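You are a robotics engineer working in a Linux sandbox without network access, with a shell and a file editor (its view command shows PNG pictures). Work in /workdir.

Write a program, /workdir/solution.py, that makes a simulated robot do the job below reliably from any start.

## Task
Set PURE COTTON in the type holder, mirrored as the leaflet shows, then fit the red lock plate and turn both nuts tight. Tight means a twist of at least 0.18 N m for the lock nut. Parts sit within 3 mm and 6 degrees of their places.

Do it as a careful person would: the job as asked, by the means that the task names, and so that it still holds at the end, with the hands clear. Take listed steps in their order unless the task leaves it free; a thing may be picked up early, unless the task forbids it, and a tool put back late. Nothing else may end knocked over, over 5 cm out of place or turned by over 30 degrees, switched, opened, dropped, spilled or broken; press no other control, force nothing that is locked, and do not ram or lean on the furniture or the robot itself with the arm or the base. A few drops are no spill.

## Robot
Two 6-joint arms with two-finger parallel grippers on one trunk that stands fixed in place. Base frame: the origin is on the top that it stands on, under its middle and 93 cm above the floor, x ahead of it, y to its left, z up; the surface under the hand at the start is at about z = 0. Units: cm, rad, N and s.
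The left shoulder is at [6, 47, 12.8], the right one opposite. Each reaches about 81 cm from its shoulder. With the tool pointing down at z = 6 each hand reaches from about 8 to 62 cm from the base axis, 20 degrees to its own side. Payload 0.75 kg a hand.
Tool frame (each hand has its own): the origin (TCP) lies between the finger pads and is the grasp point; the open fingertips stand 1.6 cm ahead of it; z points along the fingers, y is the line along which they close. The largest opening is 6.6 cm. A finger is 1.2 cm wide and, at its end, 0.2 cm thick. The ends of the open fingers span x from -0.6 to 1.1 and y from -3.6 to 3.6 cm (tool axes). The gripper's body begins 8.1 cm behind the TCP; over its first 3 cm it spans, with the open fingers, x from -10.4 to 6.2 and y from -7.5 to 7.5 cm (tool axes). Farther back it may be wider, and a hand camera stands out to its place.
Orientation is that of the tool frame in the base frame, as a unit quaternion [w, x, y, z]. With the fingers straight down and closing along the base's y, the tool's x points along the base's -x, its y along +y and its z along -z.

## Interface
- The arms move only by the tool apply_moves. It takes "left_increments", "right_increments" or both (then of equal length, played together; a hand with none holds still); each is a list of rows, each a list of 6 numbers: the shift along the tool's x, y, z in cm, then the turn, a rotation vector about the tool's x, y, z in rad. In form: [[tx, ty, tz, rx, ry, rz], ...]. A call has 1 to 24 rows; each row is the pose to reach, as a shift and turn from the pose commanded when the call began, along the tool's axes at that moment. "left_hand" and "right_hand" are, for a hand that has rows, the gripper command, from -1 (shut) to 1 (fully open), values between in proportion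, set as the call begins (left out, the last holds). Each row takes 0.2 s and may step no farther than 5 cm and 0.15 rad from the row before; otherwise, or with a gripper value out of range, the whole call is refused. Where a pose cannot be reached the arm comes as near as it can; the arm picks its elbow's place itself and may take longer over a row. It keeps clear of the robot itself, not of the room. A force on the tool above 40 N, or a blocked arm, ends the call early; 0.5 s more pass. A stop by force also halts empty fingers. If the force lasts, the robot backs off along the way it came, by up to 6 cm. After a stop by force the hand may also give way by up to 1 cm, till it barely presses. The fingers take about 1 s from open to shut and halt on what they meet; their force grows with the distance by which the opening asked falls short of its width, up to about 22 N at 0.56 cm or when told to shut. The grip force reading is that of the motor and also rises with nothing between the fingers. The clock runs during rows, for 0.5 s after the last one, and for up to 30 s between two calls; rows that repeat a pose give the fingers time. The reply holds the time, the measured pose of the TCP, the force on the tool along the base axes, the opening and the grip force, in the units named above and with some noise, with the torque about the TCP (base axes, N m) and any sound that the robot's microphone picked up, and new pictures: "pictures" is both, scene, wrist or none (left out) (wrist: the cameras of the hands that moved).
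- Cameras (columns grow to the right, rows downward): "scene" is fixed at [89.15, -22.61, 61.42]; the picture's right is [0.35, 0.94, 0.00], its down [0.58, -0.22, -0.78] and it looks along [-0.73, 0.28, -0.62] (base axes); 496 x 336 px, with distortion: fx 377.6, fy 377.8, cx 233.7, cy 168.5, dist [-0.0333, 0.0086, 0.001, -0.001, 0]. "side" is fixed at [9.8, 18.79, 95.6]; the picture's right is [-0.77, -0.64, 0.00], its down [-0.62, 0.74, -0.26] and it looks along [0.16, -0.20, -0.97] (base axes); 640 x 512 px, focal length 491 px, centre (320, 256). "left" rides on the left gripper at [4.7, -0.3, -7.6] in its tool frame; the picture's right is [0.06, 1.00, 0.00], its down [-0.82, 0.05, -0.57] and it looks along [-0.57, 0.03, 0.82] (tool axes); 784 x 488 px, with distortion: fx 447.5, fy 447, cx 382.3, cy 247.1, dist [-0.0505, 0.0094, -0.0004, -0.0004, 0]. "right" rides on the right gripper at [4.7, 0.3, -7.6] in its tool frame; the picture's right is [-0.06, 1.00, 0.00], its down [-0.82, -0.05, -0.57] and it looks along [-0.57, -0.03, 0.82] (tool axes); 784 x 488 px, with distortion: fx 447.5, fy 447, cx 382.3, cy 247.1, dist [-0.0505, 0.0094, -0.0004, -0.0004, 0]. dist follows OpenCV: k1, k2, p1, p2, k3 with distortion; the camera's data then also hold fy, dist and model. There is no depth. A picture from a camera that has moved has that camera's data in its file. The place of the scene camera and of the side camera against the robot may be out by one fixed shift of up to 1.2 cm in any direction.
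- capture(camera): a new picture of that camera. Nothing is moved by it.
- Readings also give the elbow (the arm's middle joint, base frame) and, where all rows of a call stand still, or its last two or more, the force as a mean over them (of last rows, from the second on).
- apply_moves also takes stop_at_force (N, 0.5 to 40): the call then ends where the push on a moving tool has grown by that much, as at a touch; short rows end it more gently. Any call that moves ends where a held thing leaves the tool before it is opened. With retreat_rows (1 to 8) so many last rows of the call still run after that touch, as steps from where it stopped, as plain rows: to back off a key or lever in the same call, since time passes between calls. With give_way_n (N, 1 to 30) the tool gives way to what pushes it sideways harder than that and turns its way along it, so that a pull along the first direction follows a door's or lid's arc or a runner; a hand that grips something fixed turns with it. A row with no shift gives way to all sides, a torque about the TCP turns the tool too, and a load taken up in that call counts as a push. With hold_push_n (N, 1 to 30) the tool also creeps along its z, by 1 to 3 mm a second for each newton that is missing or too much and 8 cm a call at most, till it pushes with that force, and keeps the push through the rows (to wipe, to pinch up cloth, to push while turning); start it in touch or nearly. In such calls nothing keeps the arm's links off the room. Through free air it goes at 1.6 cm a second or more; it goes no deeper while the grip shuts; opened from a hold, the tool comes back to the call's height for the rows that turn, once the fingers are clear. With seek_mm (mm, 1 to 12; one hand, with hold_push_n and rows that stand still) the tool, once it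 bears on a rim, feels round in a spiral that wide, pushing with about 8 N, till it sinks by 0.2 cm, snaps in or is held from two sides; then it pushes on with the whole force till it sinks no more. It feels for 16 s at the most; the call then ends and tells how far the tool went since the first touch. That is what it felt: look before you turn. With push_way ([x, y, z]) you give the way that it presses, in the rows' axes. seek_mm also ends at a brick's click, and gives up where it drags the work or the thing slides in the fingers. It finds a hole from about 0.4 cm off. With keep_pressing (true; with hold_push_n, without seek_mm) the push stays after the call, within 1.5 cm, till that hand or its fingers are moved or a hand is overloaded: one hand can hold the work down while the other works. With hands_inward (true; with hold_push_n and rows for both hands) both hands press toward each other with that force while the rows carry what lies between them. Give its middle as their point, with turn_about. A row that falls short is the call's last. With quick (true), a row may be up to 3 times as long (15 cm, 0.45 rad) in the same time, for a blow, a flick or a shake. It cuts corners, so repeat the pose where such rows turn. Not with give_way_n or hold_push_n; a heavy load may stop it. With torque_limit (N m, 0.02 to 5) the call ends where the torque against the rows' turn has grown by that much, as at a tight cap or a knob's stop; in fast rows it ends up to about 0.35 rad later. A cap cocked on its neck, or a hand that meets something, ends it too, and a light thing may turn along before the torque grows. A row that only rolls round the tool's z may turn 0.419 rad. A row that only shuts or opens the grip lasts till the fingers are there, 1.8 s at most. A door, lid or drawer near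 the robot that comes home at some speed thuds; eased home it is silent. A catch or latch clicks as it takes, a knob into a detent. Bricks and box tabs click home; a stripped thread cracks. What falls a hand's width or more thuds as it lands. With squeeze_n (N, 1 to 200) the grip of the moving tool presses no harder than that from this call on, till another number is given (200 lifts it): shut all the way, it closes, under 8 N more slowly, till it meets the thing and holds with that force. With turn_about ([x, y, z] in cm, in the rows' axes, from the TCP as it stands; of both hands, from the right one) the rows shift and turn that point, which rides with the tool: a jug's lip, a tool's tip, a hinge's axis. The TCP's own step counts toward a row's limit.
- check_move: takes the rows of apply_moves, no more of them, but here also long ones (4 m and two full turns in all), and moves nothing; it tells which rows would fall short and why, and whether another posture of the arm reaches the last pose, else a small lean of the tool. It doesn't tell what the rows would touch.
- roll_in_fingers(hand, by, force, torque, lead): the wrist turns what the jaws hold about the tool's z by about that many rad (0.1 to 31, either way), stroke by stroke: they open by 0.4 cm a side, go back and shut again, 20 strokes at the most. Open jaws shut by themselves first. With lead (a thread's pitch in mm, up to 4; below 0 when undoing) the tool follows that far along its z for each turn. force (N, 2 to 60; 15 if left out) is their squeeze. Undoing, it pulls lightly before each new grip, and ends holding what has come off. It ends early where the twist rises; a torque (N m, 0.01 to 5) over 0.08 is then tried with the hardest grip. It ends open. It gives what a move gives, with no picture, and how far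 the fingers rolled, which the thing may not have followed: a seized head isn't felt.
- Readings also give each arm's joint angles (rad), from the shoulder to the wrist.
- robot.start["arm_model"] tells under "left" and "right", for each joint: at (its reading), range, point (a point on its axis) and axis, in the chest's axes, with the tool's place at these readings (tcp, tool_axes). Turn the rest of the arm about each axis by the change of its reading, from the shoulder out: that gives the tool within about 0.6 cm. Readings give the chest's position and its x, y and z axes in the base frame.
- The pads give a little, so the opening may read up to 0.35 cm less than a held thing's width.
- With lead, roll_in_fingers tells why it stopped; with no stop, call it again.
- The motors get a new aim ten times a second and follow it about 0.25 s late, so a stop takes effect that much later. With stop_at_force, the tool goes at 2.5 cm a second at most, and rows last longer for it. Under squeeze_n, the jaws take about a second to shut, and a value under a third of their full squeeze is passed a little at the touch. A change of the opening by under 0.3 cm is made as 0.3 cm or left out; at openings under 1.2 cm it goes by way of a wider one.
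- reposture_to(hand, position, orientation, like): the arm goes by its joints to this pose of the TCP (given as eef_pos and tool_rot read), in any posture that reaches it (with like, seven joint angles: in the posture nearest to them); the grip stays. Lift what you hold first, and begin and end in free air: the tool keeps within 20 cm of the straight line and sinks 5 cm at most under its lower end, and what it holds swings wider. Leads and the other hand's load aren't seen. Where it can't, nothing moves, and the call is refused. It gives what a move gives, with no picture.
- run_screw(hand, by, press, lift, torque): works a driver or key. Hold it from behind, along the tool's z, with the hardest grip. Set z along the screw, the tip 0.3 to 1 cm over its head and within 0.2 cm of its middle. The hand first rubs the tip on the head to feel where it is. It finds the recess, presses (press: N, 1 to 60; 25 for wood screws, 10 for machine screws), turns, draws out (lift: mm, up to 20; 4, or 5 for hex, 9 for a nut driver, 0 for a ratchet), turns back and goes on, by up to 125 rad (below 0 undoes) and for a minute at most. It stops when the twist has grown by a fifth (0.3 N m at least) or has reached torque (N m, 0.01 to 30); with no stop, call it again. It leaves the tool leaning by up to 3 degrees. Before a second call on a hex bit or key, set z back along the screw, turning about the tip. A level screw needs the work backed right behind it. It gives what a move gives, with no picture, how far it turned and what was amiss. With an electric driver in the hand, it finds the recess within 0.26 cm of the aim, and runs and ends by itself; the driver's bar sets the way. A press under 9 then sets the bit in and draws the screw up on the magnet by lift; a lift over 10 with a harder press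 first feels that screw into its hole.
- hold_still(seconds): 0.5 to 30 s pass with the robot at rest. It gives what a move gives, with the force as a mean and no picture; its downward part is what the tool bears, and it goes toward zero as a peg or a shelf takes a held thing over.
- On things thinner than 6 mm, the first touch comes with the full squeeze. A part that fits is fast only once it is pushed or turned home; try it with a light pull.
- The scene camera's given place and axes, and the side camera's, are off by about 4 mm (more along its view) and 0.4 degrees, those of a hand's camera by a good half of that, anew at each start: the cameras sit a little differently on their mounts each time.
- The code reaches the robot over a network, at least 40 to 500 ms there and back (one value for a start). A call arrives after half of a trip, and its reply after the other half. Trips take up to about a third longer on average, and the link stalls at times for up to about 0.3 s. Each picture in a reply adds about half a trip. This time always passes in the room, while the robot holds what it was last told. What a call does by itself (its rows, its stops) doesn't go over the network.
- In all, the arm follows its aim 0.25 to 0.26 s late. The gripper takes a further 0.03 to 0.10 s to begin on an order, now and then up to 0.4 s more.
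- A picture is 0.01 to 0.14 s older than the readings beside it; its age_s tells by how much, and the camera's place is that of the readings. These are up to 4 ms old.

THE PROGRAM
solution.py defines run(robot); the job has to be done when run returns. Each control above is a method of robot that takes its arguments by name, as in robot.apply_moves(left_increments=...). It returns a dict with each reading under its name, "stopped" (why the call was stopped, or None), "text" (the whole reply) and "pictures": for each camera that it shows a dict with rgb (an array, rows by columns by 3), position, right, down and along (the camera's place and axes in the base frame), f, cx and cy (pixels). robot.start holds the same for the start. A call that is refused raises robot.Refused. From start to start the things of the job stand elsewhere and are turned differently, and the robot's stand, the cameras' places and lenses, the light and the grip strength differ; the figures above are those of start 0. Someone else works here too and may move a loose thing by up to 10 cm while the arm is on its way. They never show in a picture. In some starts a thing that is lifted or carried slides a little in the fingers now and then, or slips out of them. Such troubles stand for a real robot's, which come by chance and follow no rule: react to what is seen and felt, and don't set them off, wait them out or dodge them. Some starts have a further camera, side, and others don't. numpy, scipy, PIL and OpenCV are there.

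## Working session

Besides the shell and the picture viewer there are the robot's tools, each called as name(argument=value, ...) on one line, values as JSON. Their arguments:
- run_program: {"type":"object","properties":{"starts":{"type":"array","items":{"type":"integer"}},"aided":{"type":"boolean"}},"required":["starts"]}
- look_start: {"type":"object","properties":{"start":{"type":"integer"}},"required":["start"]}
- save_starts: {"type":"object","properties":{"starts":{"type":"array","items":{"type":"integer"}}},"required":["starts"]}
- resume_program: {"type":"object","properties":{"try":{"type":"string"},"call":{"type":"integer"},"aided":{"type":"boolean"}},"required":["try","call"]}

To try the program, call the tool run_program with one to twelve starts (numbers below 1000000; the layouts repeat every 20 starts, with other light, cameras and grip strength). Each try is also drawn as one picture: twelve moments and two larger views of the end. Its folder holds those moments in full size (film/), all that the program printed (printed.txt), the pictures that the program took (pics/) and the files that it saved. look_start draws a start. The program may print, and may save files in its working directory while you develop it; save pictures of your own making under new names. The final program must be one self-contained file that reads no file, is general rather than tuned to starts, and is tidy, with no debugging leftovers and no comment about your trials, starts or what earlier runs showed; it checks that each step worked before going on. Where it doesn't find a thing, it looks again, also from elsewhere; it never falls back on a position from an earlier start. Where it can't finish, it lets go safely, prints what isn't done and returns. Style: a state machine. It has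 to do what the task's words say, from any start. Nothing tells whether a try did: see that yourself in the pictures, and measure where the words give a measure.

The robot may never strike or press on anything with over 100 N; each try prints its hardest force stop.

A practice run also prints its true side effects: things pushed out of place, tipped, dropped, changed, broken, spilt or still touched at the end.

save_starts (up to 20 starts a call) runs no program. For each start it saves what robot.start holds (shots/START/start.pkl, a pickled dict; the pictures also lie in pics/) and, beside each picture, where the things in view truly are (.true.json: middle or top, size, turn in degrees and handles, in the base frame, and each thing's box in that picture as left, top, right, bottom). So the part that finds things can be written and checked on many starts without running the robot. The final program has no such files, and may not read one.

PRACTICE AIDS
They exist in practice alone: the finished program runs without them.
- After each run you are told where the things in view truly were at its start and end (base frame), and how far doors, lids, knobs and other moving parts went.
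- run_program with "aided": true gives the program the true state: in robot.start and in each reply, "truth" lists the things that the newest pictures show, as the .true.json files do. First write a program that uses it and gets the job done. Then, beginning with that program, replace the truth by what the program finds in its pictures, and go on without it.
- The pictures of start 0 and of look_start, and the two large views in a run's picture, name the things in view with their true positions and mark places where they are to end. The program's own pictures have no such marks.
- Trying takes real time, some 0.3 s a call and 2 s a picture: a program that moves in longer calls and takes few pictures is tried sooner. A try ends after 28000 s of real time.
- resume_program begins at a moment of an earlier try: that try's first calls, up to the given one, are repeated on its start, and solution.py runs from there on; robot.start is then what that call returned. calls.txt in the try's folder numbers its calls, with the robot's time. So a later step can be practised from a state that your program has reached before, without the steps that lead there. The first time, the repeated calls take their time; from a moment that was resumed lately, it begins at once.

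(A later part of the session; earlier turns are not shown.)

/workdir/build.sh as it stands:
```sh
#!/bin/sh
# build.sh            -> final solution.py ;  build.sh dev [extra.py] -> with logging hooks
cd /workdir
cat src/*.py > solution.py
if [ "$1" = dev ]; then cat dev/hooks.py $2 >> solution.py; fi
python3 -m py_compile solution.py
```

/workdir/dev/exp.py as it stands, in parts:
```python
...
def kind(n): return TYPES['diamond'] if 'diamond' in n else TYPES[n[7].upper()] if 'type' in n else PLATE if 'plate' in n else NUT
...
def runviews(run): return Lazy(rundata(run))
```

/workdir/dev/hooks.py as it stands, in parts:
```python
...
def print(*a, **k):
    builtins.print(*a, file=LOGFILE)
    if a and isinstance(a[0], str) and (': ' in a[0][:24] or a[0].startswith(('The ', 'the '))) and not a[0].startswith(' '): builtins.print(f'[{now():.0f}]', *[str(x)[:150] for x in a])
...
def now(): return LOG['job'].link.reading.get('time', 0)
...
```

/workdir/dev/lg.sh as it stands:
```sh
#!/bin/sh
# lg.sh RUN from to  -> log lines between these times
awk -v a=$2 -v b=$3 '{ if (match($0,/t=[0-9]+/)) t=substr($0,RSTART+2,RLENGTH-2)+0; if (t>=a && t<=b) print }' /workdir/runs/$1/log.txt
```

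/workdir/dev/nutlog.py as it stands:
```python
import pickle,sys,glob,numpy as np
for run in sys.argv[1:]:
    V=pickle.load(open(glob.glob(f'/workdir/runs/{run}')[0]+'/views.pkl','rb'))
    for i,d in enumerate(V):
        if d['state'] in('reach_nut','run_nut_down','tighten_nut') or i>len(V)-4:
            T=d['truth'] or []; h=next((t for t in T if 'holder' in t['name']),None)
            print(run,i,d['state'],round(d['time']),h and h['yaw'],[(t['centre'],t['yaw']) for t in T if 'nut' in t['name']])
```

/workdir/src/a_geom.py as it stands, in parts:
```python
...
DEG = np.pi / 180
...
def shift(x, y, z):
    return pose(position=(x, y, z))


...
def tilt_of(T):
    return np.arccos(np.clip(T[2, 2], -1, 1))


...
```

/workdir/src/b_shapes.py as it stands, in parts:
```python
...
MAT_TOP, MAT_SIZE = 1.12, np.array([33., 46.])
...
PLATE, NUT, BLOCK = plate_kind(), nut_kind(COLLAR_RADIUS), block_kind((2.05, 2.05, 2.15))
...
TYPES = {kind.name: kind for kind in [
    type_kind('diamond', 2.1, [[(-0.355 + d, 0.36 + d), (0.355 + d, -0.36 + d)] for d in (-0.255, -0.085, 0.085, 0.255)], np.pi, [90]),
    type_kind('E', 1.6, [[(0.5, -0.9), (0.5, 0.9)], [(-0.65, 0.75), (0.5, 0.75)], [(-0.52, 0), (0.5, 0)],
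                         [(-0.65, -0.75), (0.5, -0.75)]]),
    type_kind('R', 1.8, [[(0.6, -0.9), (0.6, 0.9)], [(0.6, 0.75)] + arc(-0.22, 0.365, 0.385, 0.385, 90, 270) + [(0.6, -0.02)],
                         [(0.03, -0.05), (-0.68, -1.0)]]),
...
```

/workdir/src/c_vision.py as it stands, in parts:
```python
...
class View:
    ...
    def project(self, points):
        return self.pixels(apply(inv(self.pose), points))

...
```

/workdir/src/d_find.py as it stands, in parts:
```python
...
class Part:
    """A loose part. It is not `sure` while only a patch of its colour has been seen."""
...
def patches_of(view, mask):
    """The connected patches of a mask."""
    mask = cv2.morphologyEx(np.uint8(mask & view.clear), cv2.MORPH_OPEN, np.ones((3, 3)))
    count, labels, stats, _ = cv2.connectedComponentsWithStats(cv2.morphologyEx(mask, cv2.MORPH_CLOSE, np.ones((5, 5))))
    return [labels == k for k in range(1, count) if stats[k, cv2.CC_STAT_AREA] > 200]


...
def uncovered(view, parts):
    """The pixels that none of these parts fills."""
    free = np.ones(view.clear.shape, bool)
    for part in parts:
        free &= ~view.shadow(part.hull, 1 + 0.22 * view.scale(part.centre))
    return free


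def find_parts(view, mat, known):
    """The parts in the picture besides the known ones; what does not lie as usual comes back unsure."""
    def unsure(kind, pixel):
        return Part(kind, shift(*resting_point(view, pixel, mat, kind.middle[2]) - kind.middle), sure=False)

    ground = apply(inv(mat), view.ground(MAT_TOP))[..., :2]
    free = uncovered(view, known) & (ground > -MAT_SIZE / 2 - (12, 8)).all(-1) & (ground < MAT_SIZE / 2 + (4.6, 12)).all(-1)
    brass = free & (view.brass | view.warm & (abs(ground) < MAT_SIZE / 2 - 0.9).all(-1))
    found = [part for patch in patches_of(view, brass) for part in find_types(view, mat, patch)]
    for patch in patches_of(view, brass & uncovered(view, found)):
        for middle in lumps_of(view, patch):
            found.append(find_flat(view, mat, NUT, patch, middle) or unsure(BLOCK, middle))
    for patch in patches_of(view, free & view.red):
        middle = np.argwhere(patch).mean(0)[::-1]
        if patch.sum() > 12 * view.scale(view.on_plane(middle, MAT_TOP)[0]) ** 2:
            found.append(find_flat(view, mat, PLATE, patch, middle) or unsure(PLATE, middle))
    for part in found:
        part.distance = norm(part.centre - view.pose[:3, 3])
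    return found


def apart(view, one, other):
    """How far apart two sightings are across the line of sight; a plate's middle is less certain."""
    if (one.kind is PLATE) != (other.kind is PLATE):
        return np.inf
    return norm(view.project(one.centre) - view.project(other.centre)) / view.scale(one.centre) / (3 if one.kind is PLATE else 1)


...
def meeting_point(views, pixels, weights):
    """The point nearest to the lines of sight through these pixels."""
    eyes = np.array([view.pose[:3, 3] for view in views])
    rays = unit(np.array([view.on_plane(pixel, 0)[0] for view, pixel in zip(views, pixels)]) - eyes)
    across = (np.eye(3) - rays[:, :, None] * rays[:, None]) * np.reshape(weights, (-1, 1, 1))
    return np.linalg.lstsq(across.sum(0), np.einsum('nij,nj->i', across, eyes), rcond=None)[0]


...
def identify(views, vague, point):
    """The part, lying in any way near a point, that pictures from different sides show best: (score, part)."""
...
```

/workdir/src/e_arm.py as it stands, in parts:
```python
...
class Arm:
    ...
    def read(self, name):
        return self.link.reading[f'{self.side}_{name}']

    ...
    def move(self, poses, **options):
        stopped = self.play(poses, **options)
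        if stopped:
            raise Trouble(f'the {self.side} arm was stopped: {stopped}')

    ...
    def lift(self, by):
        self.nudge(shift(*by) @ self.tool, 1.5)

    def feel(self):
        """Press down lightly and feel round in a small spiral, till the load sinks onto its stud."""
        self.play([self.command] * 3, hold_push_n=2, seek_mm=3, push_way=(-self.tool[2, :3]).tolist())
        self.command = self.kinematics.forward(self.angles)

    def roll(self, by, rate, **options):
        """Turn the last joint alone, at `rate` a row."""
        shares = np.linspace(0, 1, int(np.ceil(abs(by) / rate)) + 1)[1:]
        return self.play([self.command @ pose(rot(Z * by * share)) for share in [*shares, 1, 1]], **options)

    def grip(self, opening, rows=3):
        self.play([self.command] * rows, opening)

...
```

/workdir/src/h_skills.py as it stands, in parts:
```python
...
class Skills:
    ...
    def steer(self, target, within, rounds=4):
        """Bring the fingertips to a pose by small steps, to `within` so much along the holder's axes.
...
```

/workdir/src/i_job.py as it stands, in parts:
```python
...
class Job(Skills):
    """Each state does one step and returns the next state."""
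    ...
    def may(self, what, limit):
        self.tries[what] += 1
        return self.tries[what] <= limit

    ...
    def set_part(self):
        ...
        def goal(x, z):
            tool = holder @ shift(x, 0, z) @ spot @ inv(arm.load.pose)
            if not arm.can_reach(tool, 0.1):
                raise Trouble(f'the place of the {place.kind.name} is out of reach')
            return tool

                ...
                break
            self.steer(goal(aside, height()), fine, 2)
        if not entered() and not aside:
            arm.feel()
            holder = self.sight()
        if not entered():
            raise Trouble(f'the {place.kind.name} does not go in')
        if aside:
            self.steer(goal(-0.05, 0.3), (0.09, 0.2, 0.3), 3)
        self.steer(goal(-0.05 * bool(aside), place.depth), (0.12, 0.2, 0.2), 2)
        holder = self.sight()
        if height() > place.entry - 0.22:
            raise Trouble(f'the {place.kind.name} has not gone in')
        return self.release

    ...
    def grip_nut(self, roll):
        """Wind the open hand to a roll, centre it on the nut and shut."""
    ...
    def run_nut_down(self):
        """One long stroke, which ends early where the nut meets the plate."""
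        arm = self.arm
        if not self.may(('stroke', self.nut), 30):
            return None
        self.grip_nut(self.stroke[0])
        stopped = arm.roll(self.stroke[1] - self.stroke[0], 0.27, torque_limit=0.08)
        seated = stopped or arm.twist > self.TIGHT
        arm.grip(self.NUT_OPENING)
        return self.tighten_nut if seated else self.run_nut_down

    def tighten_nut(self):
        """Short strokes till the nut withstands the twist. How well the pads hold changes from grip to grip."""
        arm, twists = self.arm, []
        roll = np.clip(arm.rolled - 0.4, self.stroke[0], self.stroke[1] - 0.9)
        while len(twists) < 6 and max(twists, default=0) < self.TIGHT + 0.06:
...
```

```bash
cd /workdir; cp -r src backups/src7; python3 - <<'E'
import re
def sub(f,a,b):
    s=open(f).read(); assert s.count(a)==1,(f,a,s.count(a)); open(f,'w').write(s.replace(a,b))
sub('src/i_job.py','''            self.steer(goal(-0.05, 0.3), (0.09, 0.2, 0.3), 3)
''','''            self.steer(goal(aside, 0.22), (0.4, 0.2, 0.2), 2)
            self.steer(goal(-0.05, 0.22), (0.09, 0.2, 0.3), 3)
''')
sub('src/i_job.py','''        """One long stroke, which ends early where the nut meets the plate."""
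        arm = self.arm
        if not self.may(('stroke', self.nut), 30):
            return None
        self.grip_nut(self.stroke[0])
        stopped = arm.roll(self.stroke[1] - self.stroke[0], 0.27, torque_limit=0.08)
        seated = stopped or arm.twist > self.TIGHT
''','''        """One long stroke, which ends early where the nut meets the plate.

        The hand bears down a little meanwhile, or the arm's wandering could lift the nut off the thread.
        """
        arm = self.arm
        if not self.may(('stroke', self.nut), 30):
            return None
        self.grip_nut(self.stroke[0])
        arm.aim_higher(-1.2)
        stopped = arm.roll(self.stroke[1] - self.stroke[0], 0.27, torque_limit=0.08)
        seated = stopped or arm.twist > self.TIGHT
        if not stopped:
            arm.aim_higher(1.2)
''')
sub('src/e_arm.py','''    def feel(self):''','''    def aim_higher(self, by):
        """Shift the command alone, which changes how hard the soft arm bears down on what it holds."""
        self.move([shift(0, 0, by) @ self.command])

    def feel(self):''')
sub('src/d_find.py','''    free = uncovered(view, known) & (ground > -MAT_SIZE / 2 - (12, 8)).all(-1) & (ground < MAT_SIZE / 2 + (4.6, 12)).all(-1)
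    brass = free & (view.brass | view.warm & (abs(ground) < MAT_SIZE / 2 - 0.9).all(-1))
''','''    near = (ground > -MAT_SIZE / 2 - (12, 8)).all(-1) & (ground < MAT_SIZE / 2 + (4.6, 12)).all(-1)
    brass = near & (view.brass | view.warm & (abs(ground) < MAT_SIZE / 2 - 0.9).all(-1))
    brass &= uncovered(view, [part for part in known if part.kind is not PLATE])
''')
sub('src/d_find.py','''    for patch in patches_of(view, free & view.red):''','''    for patch in patches_of(view, near & view.red & uncovered(view, known)):''')
E
cat > dev/t52.py <<'E'
from exp import *
V=runviews('031_start163')
KINDS={**TYPES,'lock plate':PLATE,'lock nut':NUT,'type':BLOCK}
vs=[]
for i in (139,140,141,142):
    v=V[i]; d=v.d; H=d['holder']
    known=[Part(KINDS[n],H@T) for n,T,f in V[141].d['places'] if f]
    F=find_parts(v,d['mat'],known); print(i,[(p.kind.name,p.sure,p.centre) for p in F])
    vague=Part(NUT,shift(25.26,7.89,4.15-.65),False)
    s=min(F,key=lambda s:apart(v,vague,s),default=None); print(s and apart(v,vague,s))
    if i>140: vs.append((v,v.project(s.centre)))
pt=meeting_point([v for v,_ in vs],[m for _,m in vs],np.ones(2)); print(pt)
sc,p=identify([v for v,_ in vs],NUT,pt); print(sc,p.kind.name,p.centre,tilt_of(p.pose)/DEG)
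E
cat dev/lib.py; ./build.sh; cd dev; python3 t52.py
```

```text
import glob,pickle,sys,time
exec(''.join(open(f).read() for f in sorted(glob.glob('/workdir/src/*.py'))))
np.set_printoptions(precision=2,suppress=True,linewidth=170)
def load(s): return pickle.load(open(f'/workdir/shots/{s}/start.pkl','rb'))
def views(run):
    L=pickle.load(open(f'/workdir/runs/{run}/log.pkl','rb'))
    for tag,c,r in L:
        for h,p in r.get('pictures',{}).items():
            v=View(p); v.tag=tag; v.cmd=c; v.r=r; v.h=h; yield v
def draw(v,cam,bodies,im=None,col=(0,0,255),sc=1):
    if im is None: im=cv2.resize(v.rgb[:,:,::-1],None,fx=sc,fy=sc,interpolation=cv2.INTER_CUBIC)
    for b in bodies:
        for p in visible_edges(v,cam,b,bodies)[1]:
            p=(p+.5)*sc-.5; cv2.circle(im,(int(p[0]*16),int(p[1]*16)),16,col,-1,cv2.LINE_AA,4)
    return im
def sheet(ims,cols,out='a',sc=1):
    ims=[cv2.resize(i,None,fx=sc,fy=sc,interpolation=cv2.INTER_AREA) for i in ims]
    H=max(i.shape[0] for i in ims);W=max(i.shape[1] for i in ims)
    ims=[cv2.copyMakeBorder(i,0,H-i.shape[0],0,W-i.shape[1],0) for i in ims]
    while len(ims)%cols: ims.append(ims[0]*0)
    cv2.imwrite(f'/workdir/view/{out}.png',np.vstack([np.hstack(ims[i:i+cols]) for i in range(0,len(ims),cols)]))
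def label(im,t,at=(4,14)):
    im=np.ascontiguousarray(im); cv2.putText(im,str(t),at,0,.5,(0,255,255),1); return im
139 [('type', False, array([24.49,  8.68,  2.2 ]))]
0.5951622489403275
140 [('type', False, array([25.19, 11.38,  2.2 ]))]
0.5925220395299682
141 [('type', False, array([24.13,  8.47,  2.2 ]))]
0.6174079322410435
142 [('type', False, array([26.49,  9.97,  2.2 ]))]
0.5137361217229077
[25.16  8.31  4.59]
0.7532841644104902 lock nut [25.28  8.31  4.54] 45.718424350081705
```

```bash
cd /workdir; cat > dev/liftnut.py <<'E'
_lp = list_places
def list_places():
    P = _lp()[-3:]; P[0].after = []; return P
_rnd = Job.run_nut_down
def run_nut_down(j):
    if not j.tries[('stroke', j.nut)] and j.may(('lifted', j.nut), 1):
        j.grip_nut(j.stroke[0]); r = np.random.RandomState(int(now() * 100)); a = r.uniform(0, 6.28); d = r.uniform(0.3, 0.7)
        j.arm.lift(Z * 1.2); j.arm.lift(np.array([d * np.cos(a), d * np.sin(a), 0])); j.arm.grip(4.8); print('      LIFTED', a, d); j.arm.lift(Z * 1.)
    return _rnd(j)
Job.run_nut_down = run_nut_down
E
./build.sh dev dev/liftnut.py; rm -rf runs/*/pics
```

```text
(no output)
```

run_program(starts=[163,150,151,152], aided=true)

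```text
start 163: the program ran to its end; ended at 629 s after 352 calls; force stops 0; side effects: none; picture: runs/032_start163/film.png
truly, at the start (base frame, cm): type holder middle [32.8, 5.9, 2.7], turned -176.0 degrees; diamond type middle [42.1, -8.1, 2.3], turned -175.0 degrees; letter e type middle [37.8, -2.1, 2.3], turned 109.0 degrees; letter r type middle [46.7, 1.0, 2.3], turned -140.0 degrees; letter u type middle [50.7, -15.7, 2.3], turned 120.0 degrees; letter p type middle [35.5, -13.7, 2.3], turned -105.0 degrees; diamond type middle [43.9, -18.7, 2.3], turned -26.0 degrees; letter n type middle [28.8, -22.3, 2.3], turned -68.0 degrees; letter o type middle [22.9, 17.5, 2.3], turned 115.0 degrees; letter t type middle [18.5, -20.8, 0.8], turned -177.0 degrees; letter t type middle [18.4, 24.3, 1.1], turned -111.0 degrees; letter o type middle [51.3, 4.1, 2.3], turned -103.0 degrees; letter c type middle [30.8, -10.8, 2.3], turned 162.0 degrees; lock plate middle [50.4, 11.6, 1.6], turned -99.0 degrees; lock nut middle [48.0, -9.7, 1.8], turned 46.0 degrees; lock nut middle [20.1, 6.6, 1.1], turned -137.0 degrees
truly, at the end (base frame, cm): type holder middle [32.8, 5.9, 2.7], turned -176.0 degrees; diamond type middle [42.1, -8.1, 2.3], turned -175.0 degrees; letter e type middle [37.8, -2.1, 2.3], turned 109.0 degrees; letter r type middle [46.7, 1.0, 2.3], turned -140.0 degrees; letter u type middle [50.7, -15.7, 2.3], turned 120.0 degrees; letter p type middle [35.5, -13.7, 2.3], turned -105.0 degrees; diamond type middle [43.9, -18.7, 2.3], turned -26.0 degrees; letter n type middle [28.8, -22.3, 2.3], turned -68.0 degrees; letter o type middle [22.9, 17.5, 2.3], turned 115.0 degrees; letter t type middle [18.5, -20.8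, 0.8], turned -177.0 degrees; letter t type middle [18.4, 24.3, 1.1], turned -111.0 degrees; letter o type middle [51.3, 4.1, 2.3], turned -103.0 degrees; letter c type middle [30.8, -10.8, 2.3], turned 162.0 degrees; lock plate middle [26.6, 5.6, 2.6], turned -177.0 degrees; lock nut middle [24.9, 2.7, 4.2], turned 94.0 degrees; lock nut middle [20.1, 6.6, 1.1], turned -137.0 degrees
[210] run_nut_down: the nut is not on its stud
[225] reach_nut: the nut is not on its stud
[239] reach_nut: the nut is not on its stud
[252] reach_nut: the nut is not on its stud
[265] reach_nut: the nut is not on its stud
[278] reach_nut: the nut is not on its stud
[291] reach_nut: the nut is not on its stud
[312] run_nut_down: the nut is not on its stud
[328] reach_nut: the nut is not on its stud
[342] reach_nut: the nut is not on its stud
[355] reach_nut: the nut is not on its stud
[368] reach_nut: the nut is not on its stud
[382] reach_nut: the nut is not on its stud
[395] reach_nut: the nut is not on its stud
[409] reach_nut: the nut is not on its stud
[422] reach_nut: the nut is not on its stud
[435] reach_nut: the nut is not on its stud
[448] reach_nut: the nut is not on its stud
[462] reach_nut: the nut is not on its stud
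[475] reach_nut: the nut is not on its stud
[488] reach_nut: the nut is not on its stud
[501] reach_nut: the nut is not on its stud
[514] reach_nut: the nut is not on its stud
[527] reach_nut: the nut is not on its stud
[540] reach_nut: the nut is not on its stud
[554] reach_nut: the nut is not on its stud
[567] reach_nut: the nut is not on its stud
[580] reach_nut: the nut is not on its stud
[594] reach_nut: the nut is not on its stud
[607] reach_nut: the nut is not on its stud
[620] reach_nut: the nut is not on its stud
[628] Not done: the lock nut is not tight; the lock nut is not in its place.

start 150: the program ran to its end; ended at 812 s after 429 calls; force stops 0; side effects: none; picture: runs/032_start150/film.png
truly, at the start (base frame, cm): type holder middle [29.0, -4.4, 2.7], turned -90.0 degrees; diamond type middle [17.1, 7.4, 2.3], turned -93.0 degrees; letter e type middle [28.8, -17.6, 2.3], turned 25.0 degrees; letter r type middle [41.5, 9.6, 2.3], turned 143.0 degrees; letter u type middle [39.5, -19.7, 2.3], turned -151.0 degrees; letter p type middle [28.1, 12.8, 2.3], turned -45.0 degrees; diamond type middle [21.5, -2.8, 2.3], turned -68.0 degrees; letter n type middle [45.5, -24.5, 2.3], turned 121.0 degrees; letter o type middle [46.8, 11.2, 2.3], turned -179.0 degrees; letter t type middle [44.6, -9.6, 2.3], turned 114.0 degrees; letter t type middle [18.5, 14.2, 2.3], turned -102.0 degrees; letter o type middle [38.1, -5.4, 2.3], turned 2.0 degrees; letter c type middle [33.5, 12.0, 2.3], turned 122.0 degrees; lock plate middle [45.7, -1.8, 1.6], turned 18.0 degrees; lock nut middle [21.5, -25.7, 1.8], turned 33.0 degrees; lock nut middle [47.5, -13.9, 1.8], turned -153.0 degrees
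truly, at the end (base frame, cm): type holder middle [28.1, -5.9, 2.7], turned -97.0 degrees; diamond type middle [17.1, 7.4, 2.3], turned -93.0 degrees; letter e type middle [28.9, -17.6, 2.3], turned 24.0 degrees; letter r type middle [41.5, 9.7, 2.3], turned 143.0 degrees; letter u type middle [39.5, -19.6, 2.3], turned -151.0 degrees; letter p type middle [28.1, 12.8, 2.3], turned -45.0 degrees; diamond type middle [21.5, -2.8, 2.3], turned -68.0 degrees; letter n type middle [45.5, -24.4, 2.3], turned 121.0 degrees; letter o type middle [46.8, 11.3, 2.3], turned -179.0 degrees; letter t type middle [45.3, -2.3, 2.3], turned 113.0 degrees; letter t type middle [18.5, 14.2, 2.3], turned -102.0 degrees; letter o type middle [38.1, -5.3, 2.3], turned 2.0 degrees; letter c type middle [33.5, 12.0, 2.3], turned 122.0 degrees; lock plate middle [27.4, -12.1, 2.5], turned -97.0 degrees; lock nut middle [24.5, -12.7, 3.6], turned 39.0 degrees; lock nut middle [30.0, -13.4, 3.6], turned 142.0 degrees
[205] run_nut_down: the nut is not on its stud
[218] the lock nut does not sit in its place
[336] run_nut_down: the nut is not on its stud
[354] the lock nut does not sit in its place
[812] The type is set, the plate is fitted and both nuts are tight.

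start 151: the program ran to its end; ended at 1141 s after 670 calls; force stops 0; side effects: none; picture: runs/032_start151/film.png
truly, at the start (base frame, cm): type holder middle [27.4, -0.4, 2.7], turned -76.0 degrees; diamond type middle [52.1, 12.2, 2.3], turned 94.0 degrees; letter e type middle [53.6, -13.4, 2.3], turned -40.0 degrees; letter r type middle [45.8, 17.7, 2.3], turned 18.0 degrees; letter u type middle [32.8, -25.1, 1.1], turned -22.0 degrees; letter p type middle [40.1, -0.8, 2.3], turned -83.0 degrees; diamond type middle [39.5, -15.5, 2.3], turned -74.0 degrees; letter n type middle [41.5, -25.0, 1.0], turned -27.0 degrees; letter o type middle [37.4, -6.8, 2.3], turned 47.0 degrees; letter t type middle [34.8, -16.7, 2.3], turned -104.0 degrees; letter t type middle [46.6, 23.2, 2.3], turned 97.0 degrees; letter o type middle [28.4, -14.9, 2.3], turned 96.0 degrees; letter c type middle [50.0, 17.2, 2.3], turned -111.0 degrees; lock plate middle [47.5, 5.8, 1.6], turned 81.0 degrees; lock nut middle [40.3, 20.1, 1.8], turned 108.0 degrees; lock nut middle [22.3, 11.9, 1.8], turned -178.0 degrees
truly, at the end (base frame, cm): type holder middle [27.7, 1.0, 2.7], turned -78.0 degrees; diamond type middle [52.1, 12.2, 2.3], turned 94.0 degrees; letter e type middle [53.6, -13.4, 2.3], turned -40.0 degrees; letter r type middle [45.8, 17.7, 2.3], turned 18.0 degrees; letter u type middle [32.8, -25.1, 1.1], turned -22.0 degrees; letter p type middle [40.1, -0.8, 2.3], turned -83.0 degrees; diamond type middle [39.5, -15.5, 2.3], turned -74.0 degrees; letter n type middle [41.5, -25.0, 1.0], turned -27.0 degrees; letter o type middle [37.4, -6.8, 2.3], turned 47.0 degrees; letter t type middle [34.8, -16.7, 2.3], turned -104.0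 degrees; letter t type middle [46.6, 23.2, 2.3], turned 97.0 degrees; letter o type middle [28.9, -12.9, 2.3], turned 97.0 degrees; letter c type middle [50.0, 17.2, 2.3], turned -111.0 degrees; lock plate middle [28.9, -5.0, 2.5], turned -78.0 degrees; lock nut middle [31.9, -5.4, 3.6], turned -29.0 degrees; lock nut middle [26.4, -6.6, 3.6], turned 97.0 degrees
[223] run_nut_down: the nut is not on its stud
[237] the lock nut does not sit in its place
[684] run_nut_down: the nut is not on its stud
[703] the lock nut does not sit in its place
[1141] The type is set, the plate is fitted and both nuts are tight.

start 152: the program ran to its end; ended at 798 s after 438 calls; force stops 0; side effects: none; picture: runs/032_start152/film.png
truly, at the start (base frame, cm): type holder middle [34.0, 0.6, 2.7], turned -90.0 degrees; diamond type middle [43.1, 5.9, 2.3], turned -91.0 degrees; letter e type middle [30.6, -11.1, 2.3], turned 119.0 degrees; letter r type middle [25.6, 17.6, 2.3], turned 31.0 degrees; letter u type middle [23.4, -15.6, 2.3], turned -11.0 degrees; letter p type middle [39.7, -14.1, 2.3], turned -88.0 degrees; diamond type middle [24.1, -7.1, 2.3], turned -52.0 degrees; letter n type middle [53.1, -5.5, 2.3], turned 122.0 degrees; letter o type middle [18.6, 13.2, 1.0], turned 142.0 degrees; letter t type middle [44.0, -18.6, 2.3], turned 145.0 degrees; letter t type middle [26.8, 8.9, 2.3], turned -90.0 degrees; letter o type middle [45.1, -11.5, 2.3], turned -178.0 degrees; letter c type middle [25.6, -1.9, 2.3], turned 93.0 degrees; lock plate middle [46.9, 17.7, 1.6], turned -138.0 degrees; lock nut middle [29.8, 22.3, 1.8], turned 124.0 degrees; lock nut middle [22.6, 2.0, 1.8], turned 80.0 degrees
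truly, at the end (base frame, cm): type holder middle [33.5, -0.1, 2.7], turned -95.0 degrees; diamond type middle [43.1, 6.0, 2.3], turned -91.0 degrees; letter e type middle [30.6, -11.0, 2.3], turned 119.0 degrees; letter r type middle [25.6, 17.7, 2.3], turned 31.0 degrees; letter u type middle [23.4, -15.5, 2.3], turned -11.0 degrees; letter p type middle [39.7, -14.0, 2.3], turned -88.0 degrees; diamond type middle [24.1, -7.0, 2.3], turned -52.0 degrees; letter n type middle [53.1, -5.4, 2.3], turned 122.0 degrees; letter o type middle [18.6, 13.2, 1.0], turned 142.0 degrees; letter t type middle [44.0, -18.5, 2.3], turned 145.0 degrees; letter t type middle [26.8, 9.0, 2.3], turned -90.0 degrees; letter o type middle [45.1, -11.4, 2.3], turned -178.0 degrees; letter c type middle [25.6, -1.8, 2.3], turned 93.0 degrees; lock plate middle [32.9, -6.3, 2.5], turned -95.0 degrees; lock nut middle [35.7, -7.5, 3.6], turned 107.0 degrees; lock nut middle [30.1, -7.0, 3.6], turned 120.0 degrees
[178] set_part: the lock nut has not gone in
[224] run_nut_down: the nut is not on its stud
[237] the lock nut does not sit in its place
[535] run_nut_down: the nut is not on its stud
[553] the lock nut does not sit in its place
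[798] The type is set, the plate is fitted and both nuts are tight.
```

```bash
cd /workdir; bash dev/lg.sh 032_start163 180 330 | grep -v nudge | cut -c1-170; python3 dev/nutlog.py 032_start163 | head -8
```

```text
   look #32 right t=185
      holder 0.78 off [-0.02 -0.05  0.09 -0.11 -0.2   0.29] at [32.48  5.62] -177.0 true [32.8, 5.9] -176.0
      place lock nut 0.72 n90 off [-0.02  0.    0.69 -0.05 -0.2  -0.  ]
reach_nut t=185 cpu=11 right
   look #33 right t=188
      holder 0.82 off [ 0.07 -0.    0.1  -0.12 -0.05  0.18] at [32.41  5.62] -176.8 true [32.8, 5.9] -176.0
        steer [ 0.04  0.03 -0.16]
         roll 0.00 -> None q5 -2.60 twist -0.03 gap 4.77 z 6.52 t=194
   look #34 right t=194
      holder 0.79 off [ 0.04 -0.01  0.05 -0.03  0.06 -0.21] at [32.37  5.63] -177.0 true [32.8, 5.9] -176.0
        steer [-0.09  0.08  0.19]
         shut gap 2.37 gf 21.8
      LIFTED 3.481672576030891 0.5106541293047957
run_nut_down t=208 cpu=11 right
         roll -0.00 -> None q5 -2.60 twist 0.00 gap 4.77 z 7.78 t=210
   look #35 right t=210
      holder 0.62 off [-0.09  0.06  0.13  0.16  0.33  0.07] at [32.46  5.58] -176.9 true [32.8, 5.9] -176.0
run_nut_down: the nut is not on its stud
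recover t=210 cpu=12 right
check_holder t=216 cpu=12 right
   look #36 right t=219
      holder 0.88 off [ 0.02 -0.11  0.14  0.09  0.06  0.13] at [32.44  5.69] -176.8 true [32.8, 5.9] -176.0
   look #37 right t=222
      holder 0.85 off [-0.01  0.05  0.08  0.32  0.3   0.03] at [32.45  5.64] -176.8 true [32.8, 5.9] -176.0
      place lock plate 0.76 n188 off [ 0.05 -0.03  0.01  0.    0.01 -0.29]
      place lock nut 0.65 n93 off [ 0.01 -0.01 -0.04  0.03  0.03  0.  ]
reach_nut t=222 cpu=12 right
   look #38 right t=225
      holder 0.63 off [ 0.07  0.06  0.03  0.21 -0.19 -0.48] at [32.38  5.57] -177.3 true [32.8, 5.9] -176.0
reach_nut: the nut is not on its stud
recover t=225 cpu=13 right
check_holder t=229 cpu=13 right
   look #39 right t=232
      holder 0.88 off [ 0.03 -0.12 -0.02  0.12  0.04  0.51] at [32.35  5.69] -176.7 true [32.8, 5.9] -176.0
   look #40 right t=235
      holder 0.84 off [-0.07  0.07  0.01  0.4   0.12 -0.1 ] at [32.42  5.62] -176.8 true [32.8, 5.9] -176.0
      place lock plate 0.74 n188 off [ 0.05 -0.03  0.01  0.    0.01 -0.24]
      place lock nut 0.61 n93 off [ 0.01 -0.01 -0.03  0.04  0.02  0.  ]
reach_nut t=235 cpu=13 right
   look #41 right t=239
      holder 0.63 off [-0.   -0.02  0.06  0.   -0.35 -0.25] at [32.42  5.64] -177.1 true [32.8, 5.9] -176.0
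reach_nut: the nut is not on its stud
recover t=239 cpu=14 right
check_holder t=243 cpu=14 right
   look #42 right t=245
      holder 0.88 off [ 0.09 -0.09 -0.01  0.14  0.06  0.36] at [32.32  5.72] -176.7 true [32.8, 5.9] -176.0
   look #43 right t=248
      holder 0.83 off [-0.1   0.11  0.03  0.43  0.22 -0.04] at [32.43  5.62] -176.8 true [32.8, 5.9] -176.0
      place lock plate 0.77 n188 off [ 0.05 -0.03  0.01  0.01  0.01 -0.3 ]
      place lock nut 0.50 n93 off [ 0.01 -0.02 -0.12  0.08  0.02  0.  ]
reach_nut t=248 cpu=15 right
   look #44 right t=252
      holder 0.62 off [-0.06 -0.05  0.13 -0.15 -0.11  0.21] at [32.49  5.68] -176.6 true [32.8, 5.9] -176.0
reach_nut: the nut is not on its stud
recover t=252 cpu=15 right
check_holder t=256 cpu=15 right
   look #45 right t=259
      holder 0.88 off [ 0.11 -0.03 -0.02  0.11  0.07 -0.16] at [32.37  5.7 ] -176.7 true [32.8, 5.9] -176.0
   look #46 right t=262
      holder 0.83 off [-0.03  0.13 -0.07  0.47  0.11 -0.02] at [32.41  5.58] -176.8 true [32.8, 5.9] -176.0
      place lock plate 0.76 n188 off [ 0.06 -0.04  0.    0.01  0.02 -0.38]
      place lock nut 0.48 n93 off [-0.   -0.   -0.02 -0.03 -0.03 -0.  ]
reach_nut t=262 cpu=16 right
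   look #47 right t=265
      holder 0.62 off [ 0.03 -0.1   0.1   0.03  0.05 -0.01] at [32.38  5.68] -176.8 true [32.8, 5.9] -176.0
reach_nut: the nut is not on its stud
recover t=265 cpu=16 right
check_holder t=269 cpu=16 right
   look #48 right t=272
      holder 0.89 off [-0.03  0.06 -0.02  0.29  0.06 -0.11] at [32.42  5.62] -176.9 true [32.8, 5.9] -176.0
   look #49 right t=275
      holder 0.83 off [ 0.01 -0.03  0.02  0.27  0.15  0.13] at [32.4   5.64] -176.7 true [32.8, 5.9] -176.0
      place lock plate 0.74 n188 off [ 0.06 -0.03  0.01  0.01  0.02 -0.39]
      place lock nut 0.51 n93 off [-0.01  0.01 -0.02  0.   -0.02 -0.  ]
reach_nut t=275 cpu=17 right
   look #50 right t=278
      holder 0.61 off [ 0.01  0.01  0.08 -0.05 -0.16 -0.11] at [32.39  5.63] -176.9 true [32.8, 5.9] -176.0
reach_nut: the nut is not on its stud
recover t=278 cpu=17 right
check_holder t=282 cpu=17 right
   look #51 right t=285
      holder 0.88 off [ 0.02 -0.07  0.06  0.12  0.05  0.07] at [32.37  5.7 ] -176.8 true [32.8, 5.9] -176.0
   look #52 right t=288
      holder 0.85 off [-0.01  0.09  0.03  0.47  0.27  0.07] at [32.38  5.62] -176.7 true [32.8, 5.9] -176.0
      place lock plate 0.76 n187 off [ 0.05 -0.03  0.01  0.01  0.02 -0.39]
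      place lock nut 0.62 n93 off [ 0.01 -0.02 -0.02  0.06  0.03  0.  ]
reach_nut t=288 cpu=18 right
   look #53 right t=291
      holder 0.60 off [-0.03  0.01 -0.    0.   -0.18  0.12] at [32.41  5.61] -176.6 true [32.8, 5.9] -176.0
reach_nut: the nut is not on its stud
recover t=291 cpu=18 right
check_holder t=295 cpu=18 right
   look #54 right t=298
      holder 0.87 off [ 0.09 -0.1  -0.03  0.1   0.02 -0.16] at [32.31  5.71] -176.8 true [32.8, 5.9] -176.0
   look #55 right t=301
      holder 0.84 off [-0.16  0.14  0.03  0.45  0.17 -0.13] at [32.48  5.58] -176.9 true [32.8, 5.9] -176.0
      place lock plate 0.73 n187 off [ 0.05 -0.03  0.01  0.    0.02 -0.3 ]
      place lock nut 0.53 n93 off [-0.   -0.02 -0.13  0.04 -0.02  0.  ]
reach_nut t=301 cpu=19 right
   look #56 right t=304
      holder 0.63 off [ 0.08 -0.    0.04 -0.06 -0.08 -0.06] at [32.4   5.58] -176.9 true [32.8, 5.9] -176.0
        steer [ 0.1  -0.09 -0.13]
run_nut_down t=311 cpu=19 right
         roll -0.00 -> None q5 -2.60 twist -0.04 gap 4.77 z 6.46 t=312
   look #57 right t=312
      holder 0.63 off [-0.03 -0.    0.08  0.16  0.02 -0.22] at [32.43  5.58] -177.2 true [32.8, 5.9] -176.0
run_nut_down: the nut is not on its stud
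recover t=312 cpu=19 right
check_holder t=319 cpu=19 right
   look #58 right t=322
      holder 0.87 off [-0.05 -0.07  0.08  0.13  0.14  0.35] at [32.48  5.65] -176.8 true [32.8, 5.9] -176.0
   look #59 right t=325
      holder 0.84 off [0.08 0.01 0.06 0.4  0.26 0.11] at [32.41  5.64] -176.7 true [32.8, 5.9] -176.0
      place lock plate 0.77 n188 off [ 0.05 -0.03  0.    0.01  0.02 -0.36]
      place lock nut 0.54 n93 off [ 0.   -0.01 -0.08  0.08  0.02  0.  ]
reach_nut t=325 cpu=20 right
   look #60 right t=328
      holder 0.63 off [-0.03 -0.02  0.23 -0.12 -0.34 -0.24] at [32.44  5.66] -177.0 true [32.8, 5.9] -176.0
reach_nut: the nut is not on its stud
recover t=328 cpu=20 right
032_start163 33 reach_nut 188 -176.0 [([25.8, 2.7, 4.2], 108.0), ([20.1, 6.6, 1.1], -137.0)]
032_start163 34 reach_nut 194 -176.0 [([25.8, 2.7, 4.2], 108.0), ([20.1, 6.6, 1.1], -137.0)]
032_start163 35 run_nut_down 210 -176.0 [([24.9, 2.7, 4.2], 94.0), ([20.1, 6.6, 1.1], -137.0)]
032_start163 38 reach_nut 225 -176.0 [([24.9, 2.7, 4.2], 94.0), ([20.1, 6.6, 1.1], -137.0)]
032_start163 41 reach_nut 239 -176.0 [([24.9, 2.7, 4.2], 94.0), ([20.1, 6.6, 1.1], -137.0)]
032_start163 44 reach_nut 252 -176.0 [([24.9, 2.7, 4.2], 94.0), ([20.1, 6.6, 1.1], -137.0)]
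032_start163 47 reach_nut 265 -176.0 [([24.9, 2.7, 4.2], 94.0), ([20.1, 6.6, 1.1], -137.0)]
032_start163 50 reach_nut 278 -176.0 [([24.9, 2.7, 4.2], 94.0), ([20.1, 6.6, 1.1], -137.0)]
```

```bash
cd /workdir; for s in 150 151 152; do echo $s; grep "roll 5\.\|roll 4\.\|roll 0.41\|LIFTED" runs/032_start$s/log.txt | cut -c1-100; done; grep -n "^[a-z_]* t=" runs/032_start151/log.txt | cut -d' ' -f1,2 | cut -d: -f2 | tr '\n' ';'
```

```text
150
      LIFTED 5.111139977170933 0.4819362643612345
      LIFTED 1.2623702684848492 0.5787178311713985
         roll 5.20 -> None q5 2.61 twist 0.12 gap 2.32 z 5.08 t=470
         roll 5.20 -> None q5 2.61 twist 0.08 gap 2.32 z 4.99 t=490
         roll 5.20 -> None q5 2.60 twist 0.03 gap 2.32 z 4.99 t=505
         roll 5.20 -> None q5 2.60 twist 0.05 gap 2.32 z 4.99 t=521
         roll 5.20 -> None q5 2.60 twist 0.03 gap 2.32 z 4.97 t=538
         roll 5.20 -> None q5 2.60 twist 0.07 gap 2.32 z 5.02 t=557
         roll 5.20 -> None q5 2.60 twist 0.05 gap 2.32 z 5.07 t=577
         roll 5.20 -> stopped in row 6  q5 -1.49 twist -0.23 gap 2.32 z 5.01 t=588
         roll 0.41 -> None q5 -1.47 twist 0.24 gap 2.32 z 5.33 t=596
         roll 0.41 -> None q5 -1.33 twist 0.40 gap 2.35 z 5.39 t=604
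         roll 5.20 -> None q5 2.60 twist 0.04 gap 2.38 z 5.11 t=660
         roll 5.20 -> None q5 2.60 twist -0.02 gap 2.38 z 5.11 t=678
         roll 5.20 -> None q5 2.60 twist 0.04 gap 2.32 z 4.98 t=697
         roll 5.20 -> None q5 2.60 twist 0.05 gap 2.32 z 5.06 t=717
         roll 5.20 -> None q5 2.60 twist 0.06 gap 2.32 z 5.05 t=731
         roll 5.20 -> None q5 2.60 twist 0.02 gap 2.32 z 4.92 t=747
         roll 5.20 -> None q5 2.60 twist 0.04 gap 2.32 z 4.92 t=763
         roll 5.20 -> stopped in row 9  q5 -0.76 twist -0.32 gap 2.35 z 4.93 t=776
         roll 0.41 -> None q5 -0.76 twist 0.23 gap 2.29 z 5.17 t=787
         roll 0.41 -> None q5 -0.61 twist 0.43 gap 2.32 z 5.21 t=797
151
      LIFTED 4.364199881700278 0.6260838012351515
         roll 5.20 -> None q5 2.60 twist 0.02 gap 2.34 z 4.82 t=305
         roll 5.20 -> stopped in row 6  q5 -1.56 twist -0.05 gap 2.34 z 4.78 t=321
         roll 0.41 -> None q5 -1.55 twist 0.09 gap 2.39 z 5.14 t=329
         roll 0.41 -> None q5 -1.40 twist 0.05 gap 2.35 z 5.19 t=335
         roll 5.20 -> stopped in row 14 q5 0.56 twist -0.03 gap 2.34 z 4.82 t=347
         roll 0.41 -> None q5 0.57 twist 0.08 gap 2.39 z 5.14 t=356
         roll 0.41 -> None q5 0.72 twist 0.02 gap 2.35 z 5.14 t=363
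         roll 5.20 -> stopped in row 15 q5 0.98 twist -0.14 gap 2.34 z 4.84 t=376
         roll 0.41 -> None q5 0.99 twist -0.00 gap 2.37 z 5.27 t=386
         roll 0.41 -> None q5 1.14 twist 0.09 gap 2.37 z 5.36 t=392
         roll 5.20 -> None q5 2.60 twist 0.05 gap 2.35 z 4.94 t=409
         roll 5.20 -> stopped in row 15 q5 0.72 twist -0.10 gap 2.34 z 4.83 t=425
         roll 0.41 -> None q5 0.73 twist 0.07 gap 2.37 z 5.17 t=433
         roll 0.41 -> None q5 0.88 twist 0.10 gap 2.37 z 5.26 t=440
         roll 5.20 -> None q5 2.60 twist 0.06 gap 2.35 z 4.88 t=456
         roll 5.20 -> stopped in row 7  q5 -1.14 twist -0.12 gap 2.35 z 4.84 t=470
         roll 0.41 -> None q5 -1.12 twist 0.03 gap 2.39 z 5.23 t=478
         roll 0.41 -> None q5 -0.98 twist 0.05 gap 2.39 z 5.32 t=486
         roll 5.20 -> stopped in row 15 q5 0.92 twist -0.10 gap 2.35 z 4.88 t=502
         roll 0.41 -> None q5 0.93 twist 0.07 gap 2.37 z 5.25 t=510
         roll 0.41 -> None q5 1.08 twist 0.07 gap 2.37 z 5.36 t=519
         roll 5.20 -> stopped in row 10 q5 -0.30 twist -0.15 gap 2.37 z 5.10 t=533
         roll 0.41 -> None q5 -0.30 twist 0.25 gap 2.34 z 5.00 t=539
         roll 0.41 -> None q5 -0.14 twist 0.24 gap 2.39 z 5.26 t=547
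         roll 0.41 -> None q5 0.01 twist -0.00 gap 2.37 z 5.35 t=556
         roll 0.41 -> None q5 -0.30 twist 0.23 gap 2.32 z 5.35 t=563
         roll 0.41 -> None q5 -0.15 twist 0.30 gap 2.37 z 5.30 t=572
         roll 0.41 -> None q5 0.00 twist 0.19 gap 2.39 z 5.35 t=579
      LIFTED 1.4294777225871067 0.39954387530465557
         roll 5.20 -> None q5 2.60 twist 0.05 gap 2.34 z 4.93 t=834
         roll 5.20 -> None q5 2.59 twist 0.05 gap 2.34 z 4.83 t=855
         roll 5.20 -> stopped in row 5  q5 -1.63 twist -0.07 gap 2.34 z 4.72 t=867
         roll 0.41 -> None q5 -1.62 twist 0.06 gap 2.39 z 5.21 t=877
         roll 0.41 -> None q5 -1.47 twist -0.05 gap 2.35 z 5.15 t=883
         roll 5.20 -> None q5 2.60 twist 0.06 gap 2.34 z 4.71 t=896
         roll 5.20 -> stopped in row 6  q5 -1.40 twist -0.11 gap 2.34 z 4.81 t=910
         roll 0.41 -> None q5 -1.39 twist 0.09 gap 2.39 z 5.20 t=919
         roll 0.41 -> None q5 -1.24 twist 0.07 gap 2.37 z 5.20 t=925
         roll 5.20 -> None q5 2.60 twist 0.08 gap 2.34 z 4.81 t=941
         roll 5.20 -> stopped in row 6  q5 -1.43 twist -0.11 gap 2.34 z 4.75 t=954
         roll 0.41 -> None q5 -1.42 twist 0.07 gap 2.39 z 5.15 t=963
         roll 0.41 -> None q5 -1.27 twist 0.04 gap 2.37 z 5.19 t=971
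         roll 5.20 -> stopped in row 16 q5 1.26 twist -0.12 gap 2.35 z 4.75 t=985
         roll 0.41 -> None q5 1.27 twist 0.10 gap 2.39 z 5.29 t=994
         roll 0.41 -> None q5 1.42 twist -0.00 gap 2.35 z 5.34 t=1001
         roll 5.20 -> None q5 2.60 twist 0.07 gap 2.34 z 4.90 t=1017
         roll 5.20 -> stopped in row 8  q5 -0.93 twist -0.11 gap 2.16 z 4.94 t=1031
         roll 0.41 -> None q5 -0.91 twist 0.06 gap 2.31 z 5.34 t=1039
         roll 0.41 -> None q5 -0.77 twist 0.16 gap 2.32 z 5.25 t=1050
         roll 0.41 -> None q5 -0.62 twist 0.20 gap 2.37 z 5.25 t=1058
         roll 0.41 -> None q5 -0.92 twist 0.12 gap 2.32 z 5.25 t=1064
         roll 0.41 -> None q5 -0.78 twist 0.16 gap 2.34 z 5.35 t=1072
         roll 0.41 -> None q5 -0.62 twist 0.19 gap 2.37 z 5.35 t=1079
         roll 0.41 -> None q5 -0.61 twist 0.23 gap 2.37 z 5.39 t=1085
         roll 0.41 -> None q5 -0.46 twist 0.10 gap 2.35 z 5.39 t=1092
         roll 0.41 -> None q5 -0.31 twist 0.19 gap 2.32 z 5.11 t=1101
         roll 0.41 -> None q5 -0.61 twist 0.22 gap 2.38 z 5.17 t=1111
         roll 0.41 -> None q5 -0.46 twist 0.11 gap 2.35 z 5.11 t=1117
         roll 0.41 -> None q5 -0.31 twist 0.26 gap 2.32 z 5.17 t=1125
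152
      LIFTED 1.6580651662021888 0.6725327796667624
         roll 5.20 -> None q5 2.60 twist 0.04 gap 2.33 z 5.08 t=335
         roll 5.20 -> None q5 2.60 twist 0.03 gap 2.33 z 5.23 t=349
         roll 5.20 -> None q5 2.60 twist 0.09 gap 2.33 z 5.23 t=362
         roll 5.20 -> None q5 2.60 twist 0.06 gap 2.33 z 5.26 t=378
         roll 5.20 -> None q5 2.60 twist 0.10 gap 2.33 z 5.22 t=394
         roll 5.20 -> None q5 2.60 twist 0.08 gap 2.33 z 5.17 t=410
         roll 5.20 -> None q5 2.60 twist -0.00 gap 2.33 z 5.22 t=424
         roll 5.20 -> stopped in row 6  q5 -1.47 twist -0.37 gap 2.33 z 5.37 t=435
         roll 0.41 -> None q5 -1.47 twist 0.23 gap 2.35 z 5.26 t=442
         roll 0.41 -> None q5 -1.31 twist 0.33 gap 2.35 z 5.27 t=450
      LIFTED 1.4557032556110723 0.5561800848384808
         roll 5.20 -> None q5 2.60 twist 0.09 gap 2.33 z 5.14 t=642
         roll 5.20 -> None q5 2.60 twist 0.07 gap 2.33 z 4.91 t=664
         roll 5.20 -> None q5 2.60 twist 0.12 gap 2.33 z 5.13 t=681
         roll 5.20 -> None q5 2.60 twist 0.04 gap 2.33 z 5.23 t=699
         roll 5.20 -> None q5 2.60 twist 0.06 gap 2.33 z 5.04 t=718
         roll 5.20 -> None q5 2.60 twist 0.08 gap 2.33 z 5.30 t=736
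         roll 5.20 -> None q5 2.60 twist 0.03 gap 2.33 z 5.04 t=754
         roll 5.20 -> stopped in row 7  q5 -1.29 twist -0.33 gap 2.35 z 5.22 t=768
         roll 0.41 -> None q5 -1.28 twist 0.22 gap 2.3 z 5.22 t=774
         roll 0.41 -> None q5 -1.13 twist 0.39 gap 2.33 z 5.22 t=781
find_holder t=4;calibrate t=10;begin_survey t=28;survey t=28;calibrate t=54;survey t=81;check_holder t=91;approach t=99;go_down t=103;pick t=110;put_aside t=113;approach t=125;go_down t=128;pick t=134;set_part t=137;release t=153;approach t=158;approach t=163;go_down t=166;pick t=174;set_part t=177;release t=190;reach_nut t=196;run_nut_down t=222;recover t=223;check_holder t=228;inspect t=237;approach t=245;approach t=249;go_down t=253;pick t=261;set_part t=264;release t=277;reach_nut t=283;run_nut_down t=289;run_nut_down t=307;tighten_nut t=323;run_nut_down t=337;tighten_nut t=349;run_nut_down t=364;tighten_nut t=378;run_nut_down t=394;run_nut_down t=412;tighten_nut t=427;run_nut_down t=441;run_nut_down t=459;tighten_nut t=472;run_nut_down t=488;tighten_nut t=503;run_nut_down t=520;tighten_nut t=534;approach t=583;go_down t=585;pick t=592;put_aside t=595;approach t=605;approach t=607;go_down t=612;pick t=618;put_aside t=622;inspect t=634;approach t=639;go_down t=642;pick t=648;set_part t=652;release t=660;reach_nut t=665;run_nut_down t=683;recover t=684;check_holder t=690;inspect t=703;approach t=740;go_down t=749;pick t=756;put_aside t=760;approach t=771;go_down t=776;pick t=783;set_part t=787;release t=796;reach_nut t=802;run_nut_down t=817;run_nut_down t=836;run_nut_down t=858;tighten_nut t=869;run_nut_down t=885;run_nut_down t=899;tighten_nut t=911;run_nut_down t=927;run_nut_down t=943;tighten_nut t=955;run_nut_down t=973;tighten_nut t=987;run_nut_down t=1003;run_nut_down t=1019;tighten_nut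 t=1033;tighten_nut t=1080;check_holder t=1128;finish t=1135;
```

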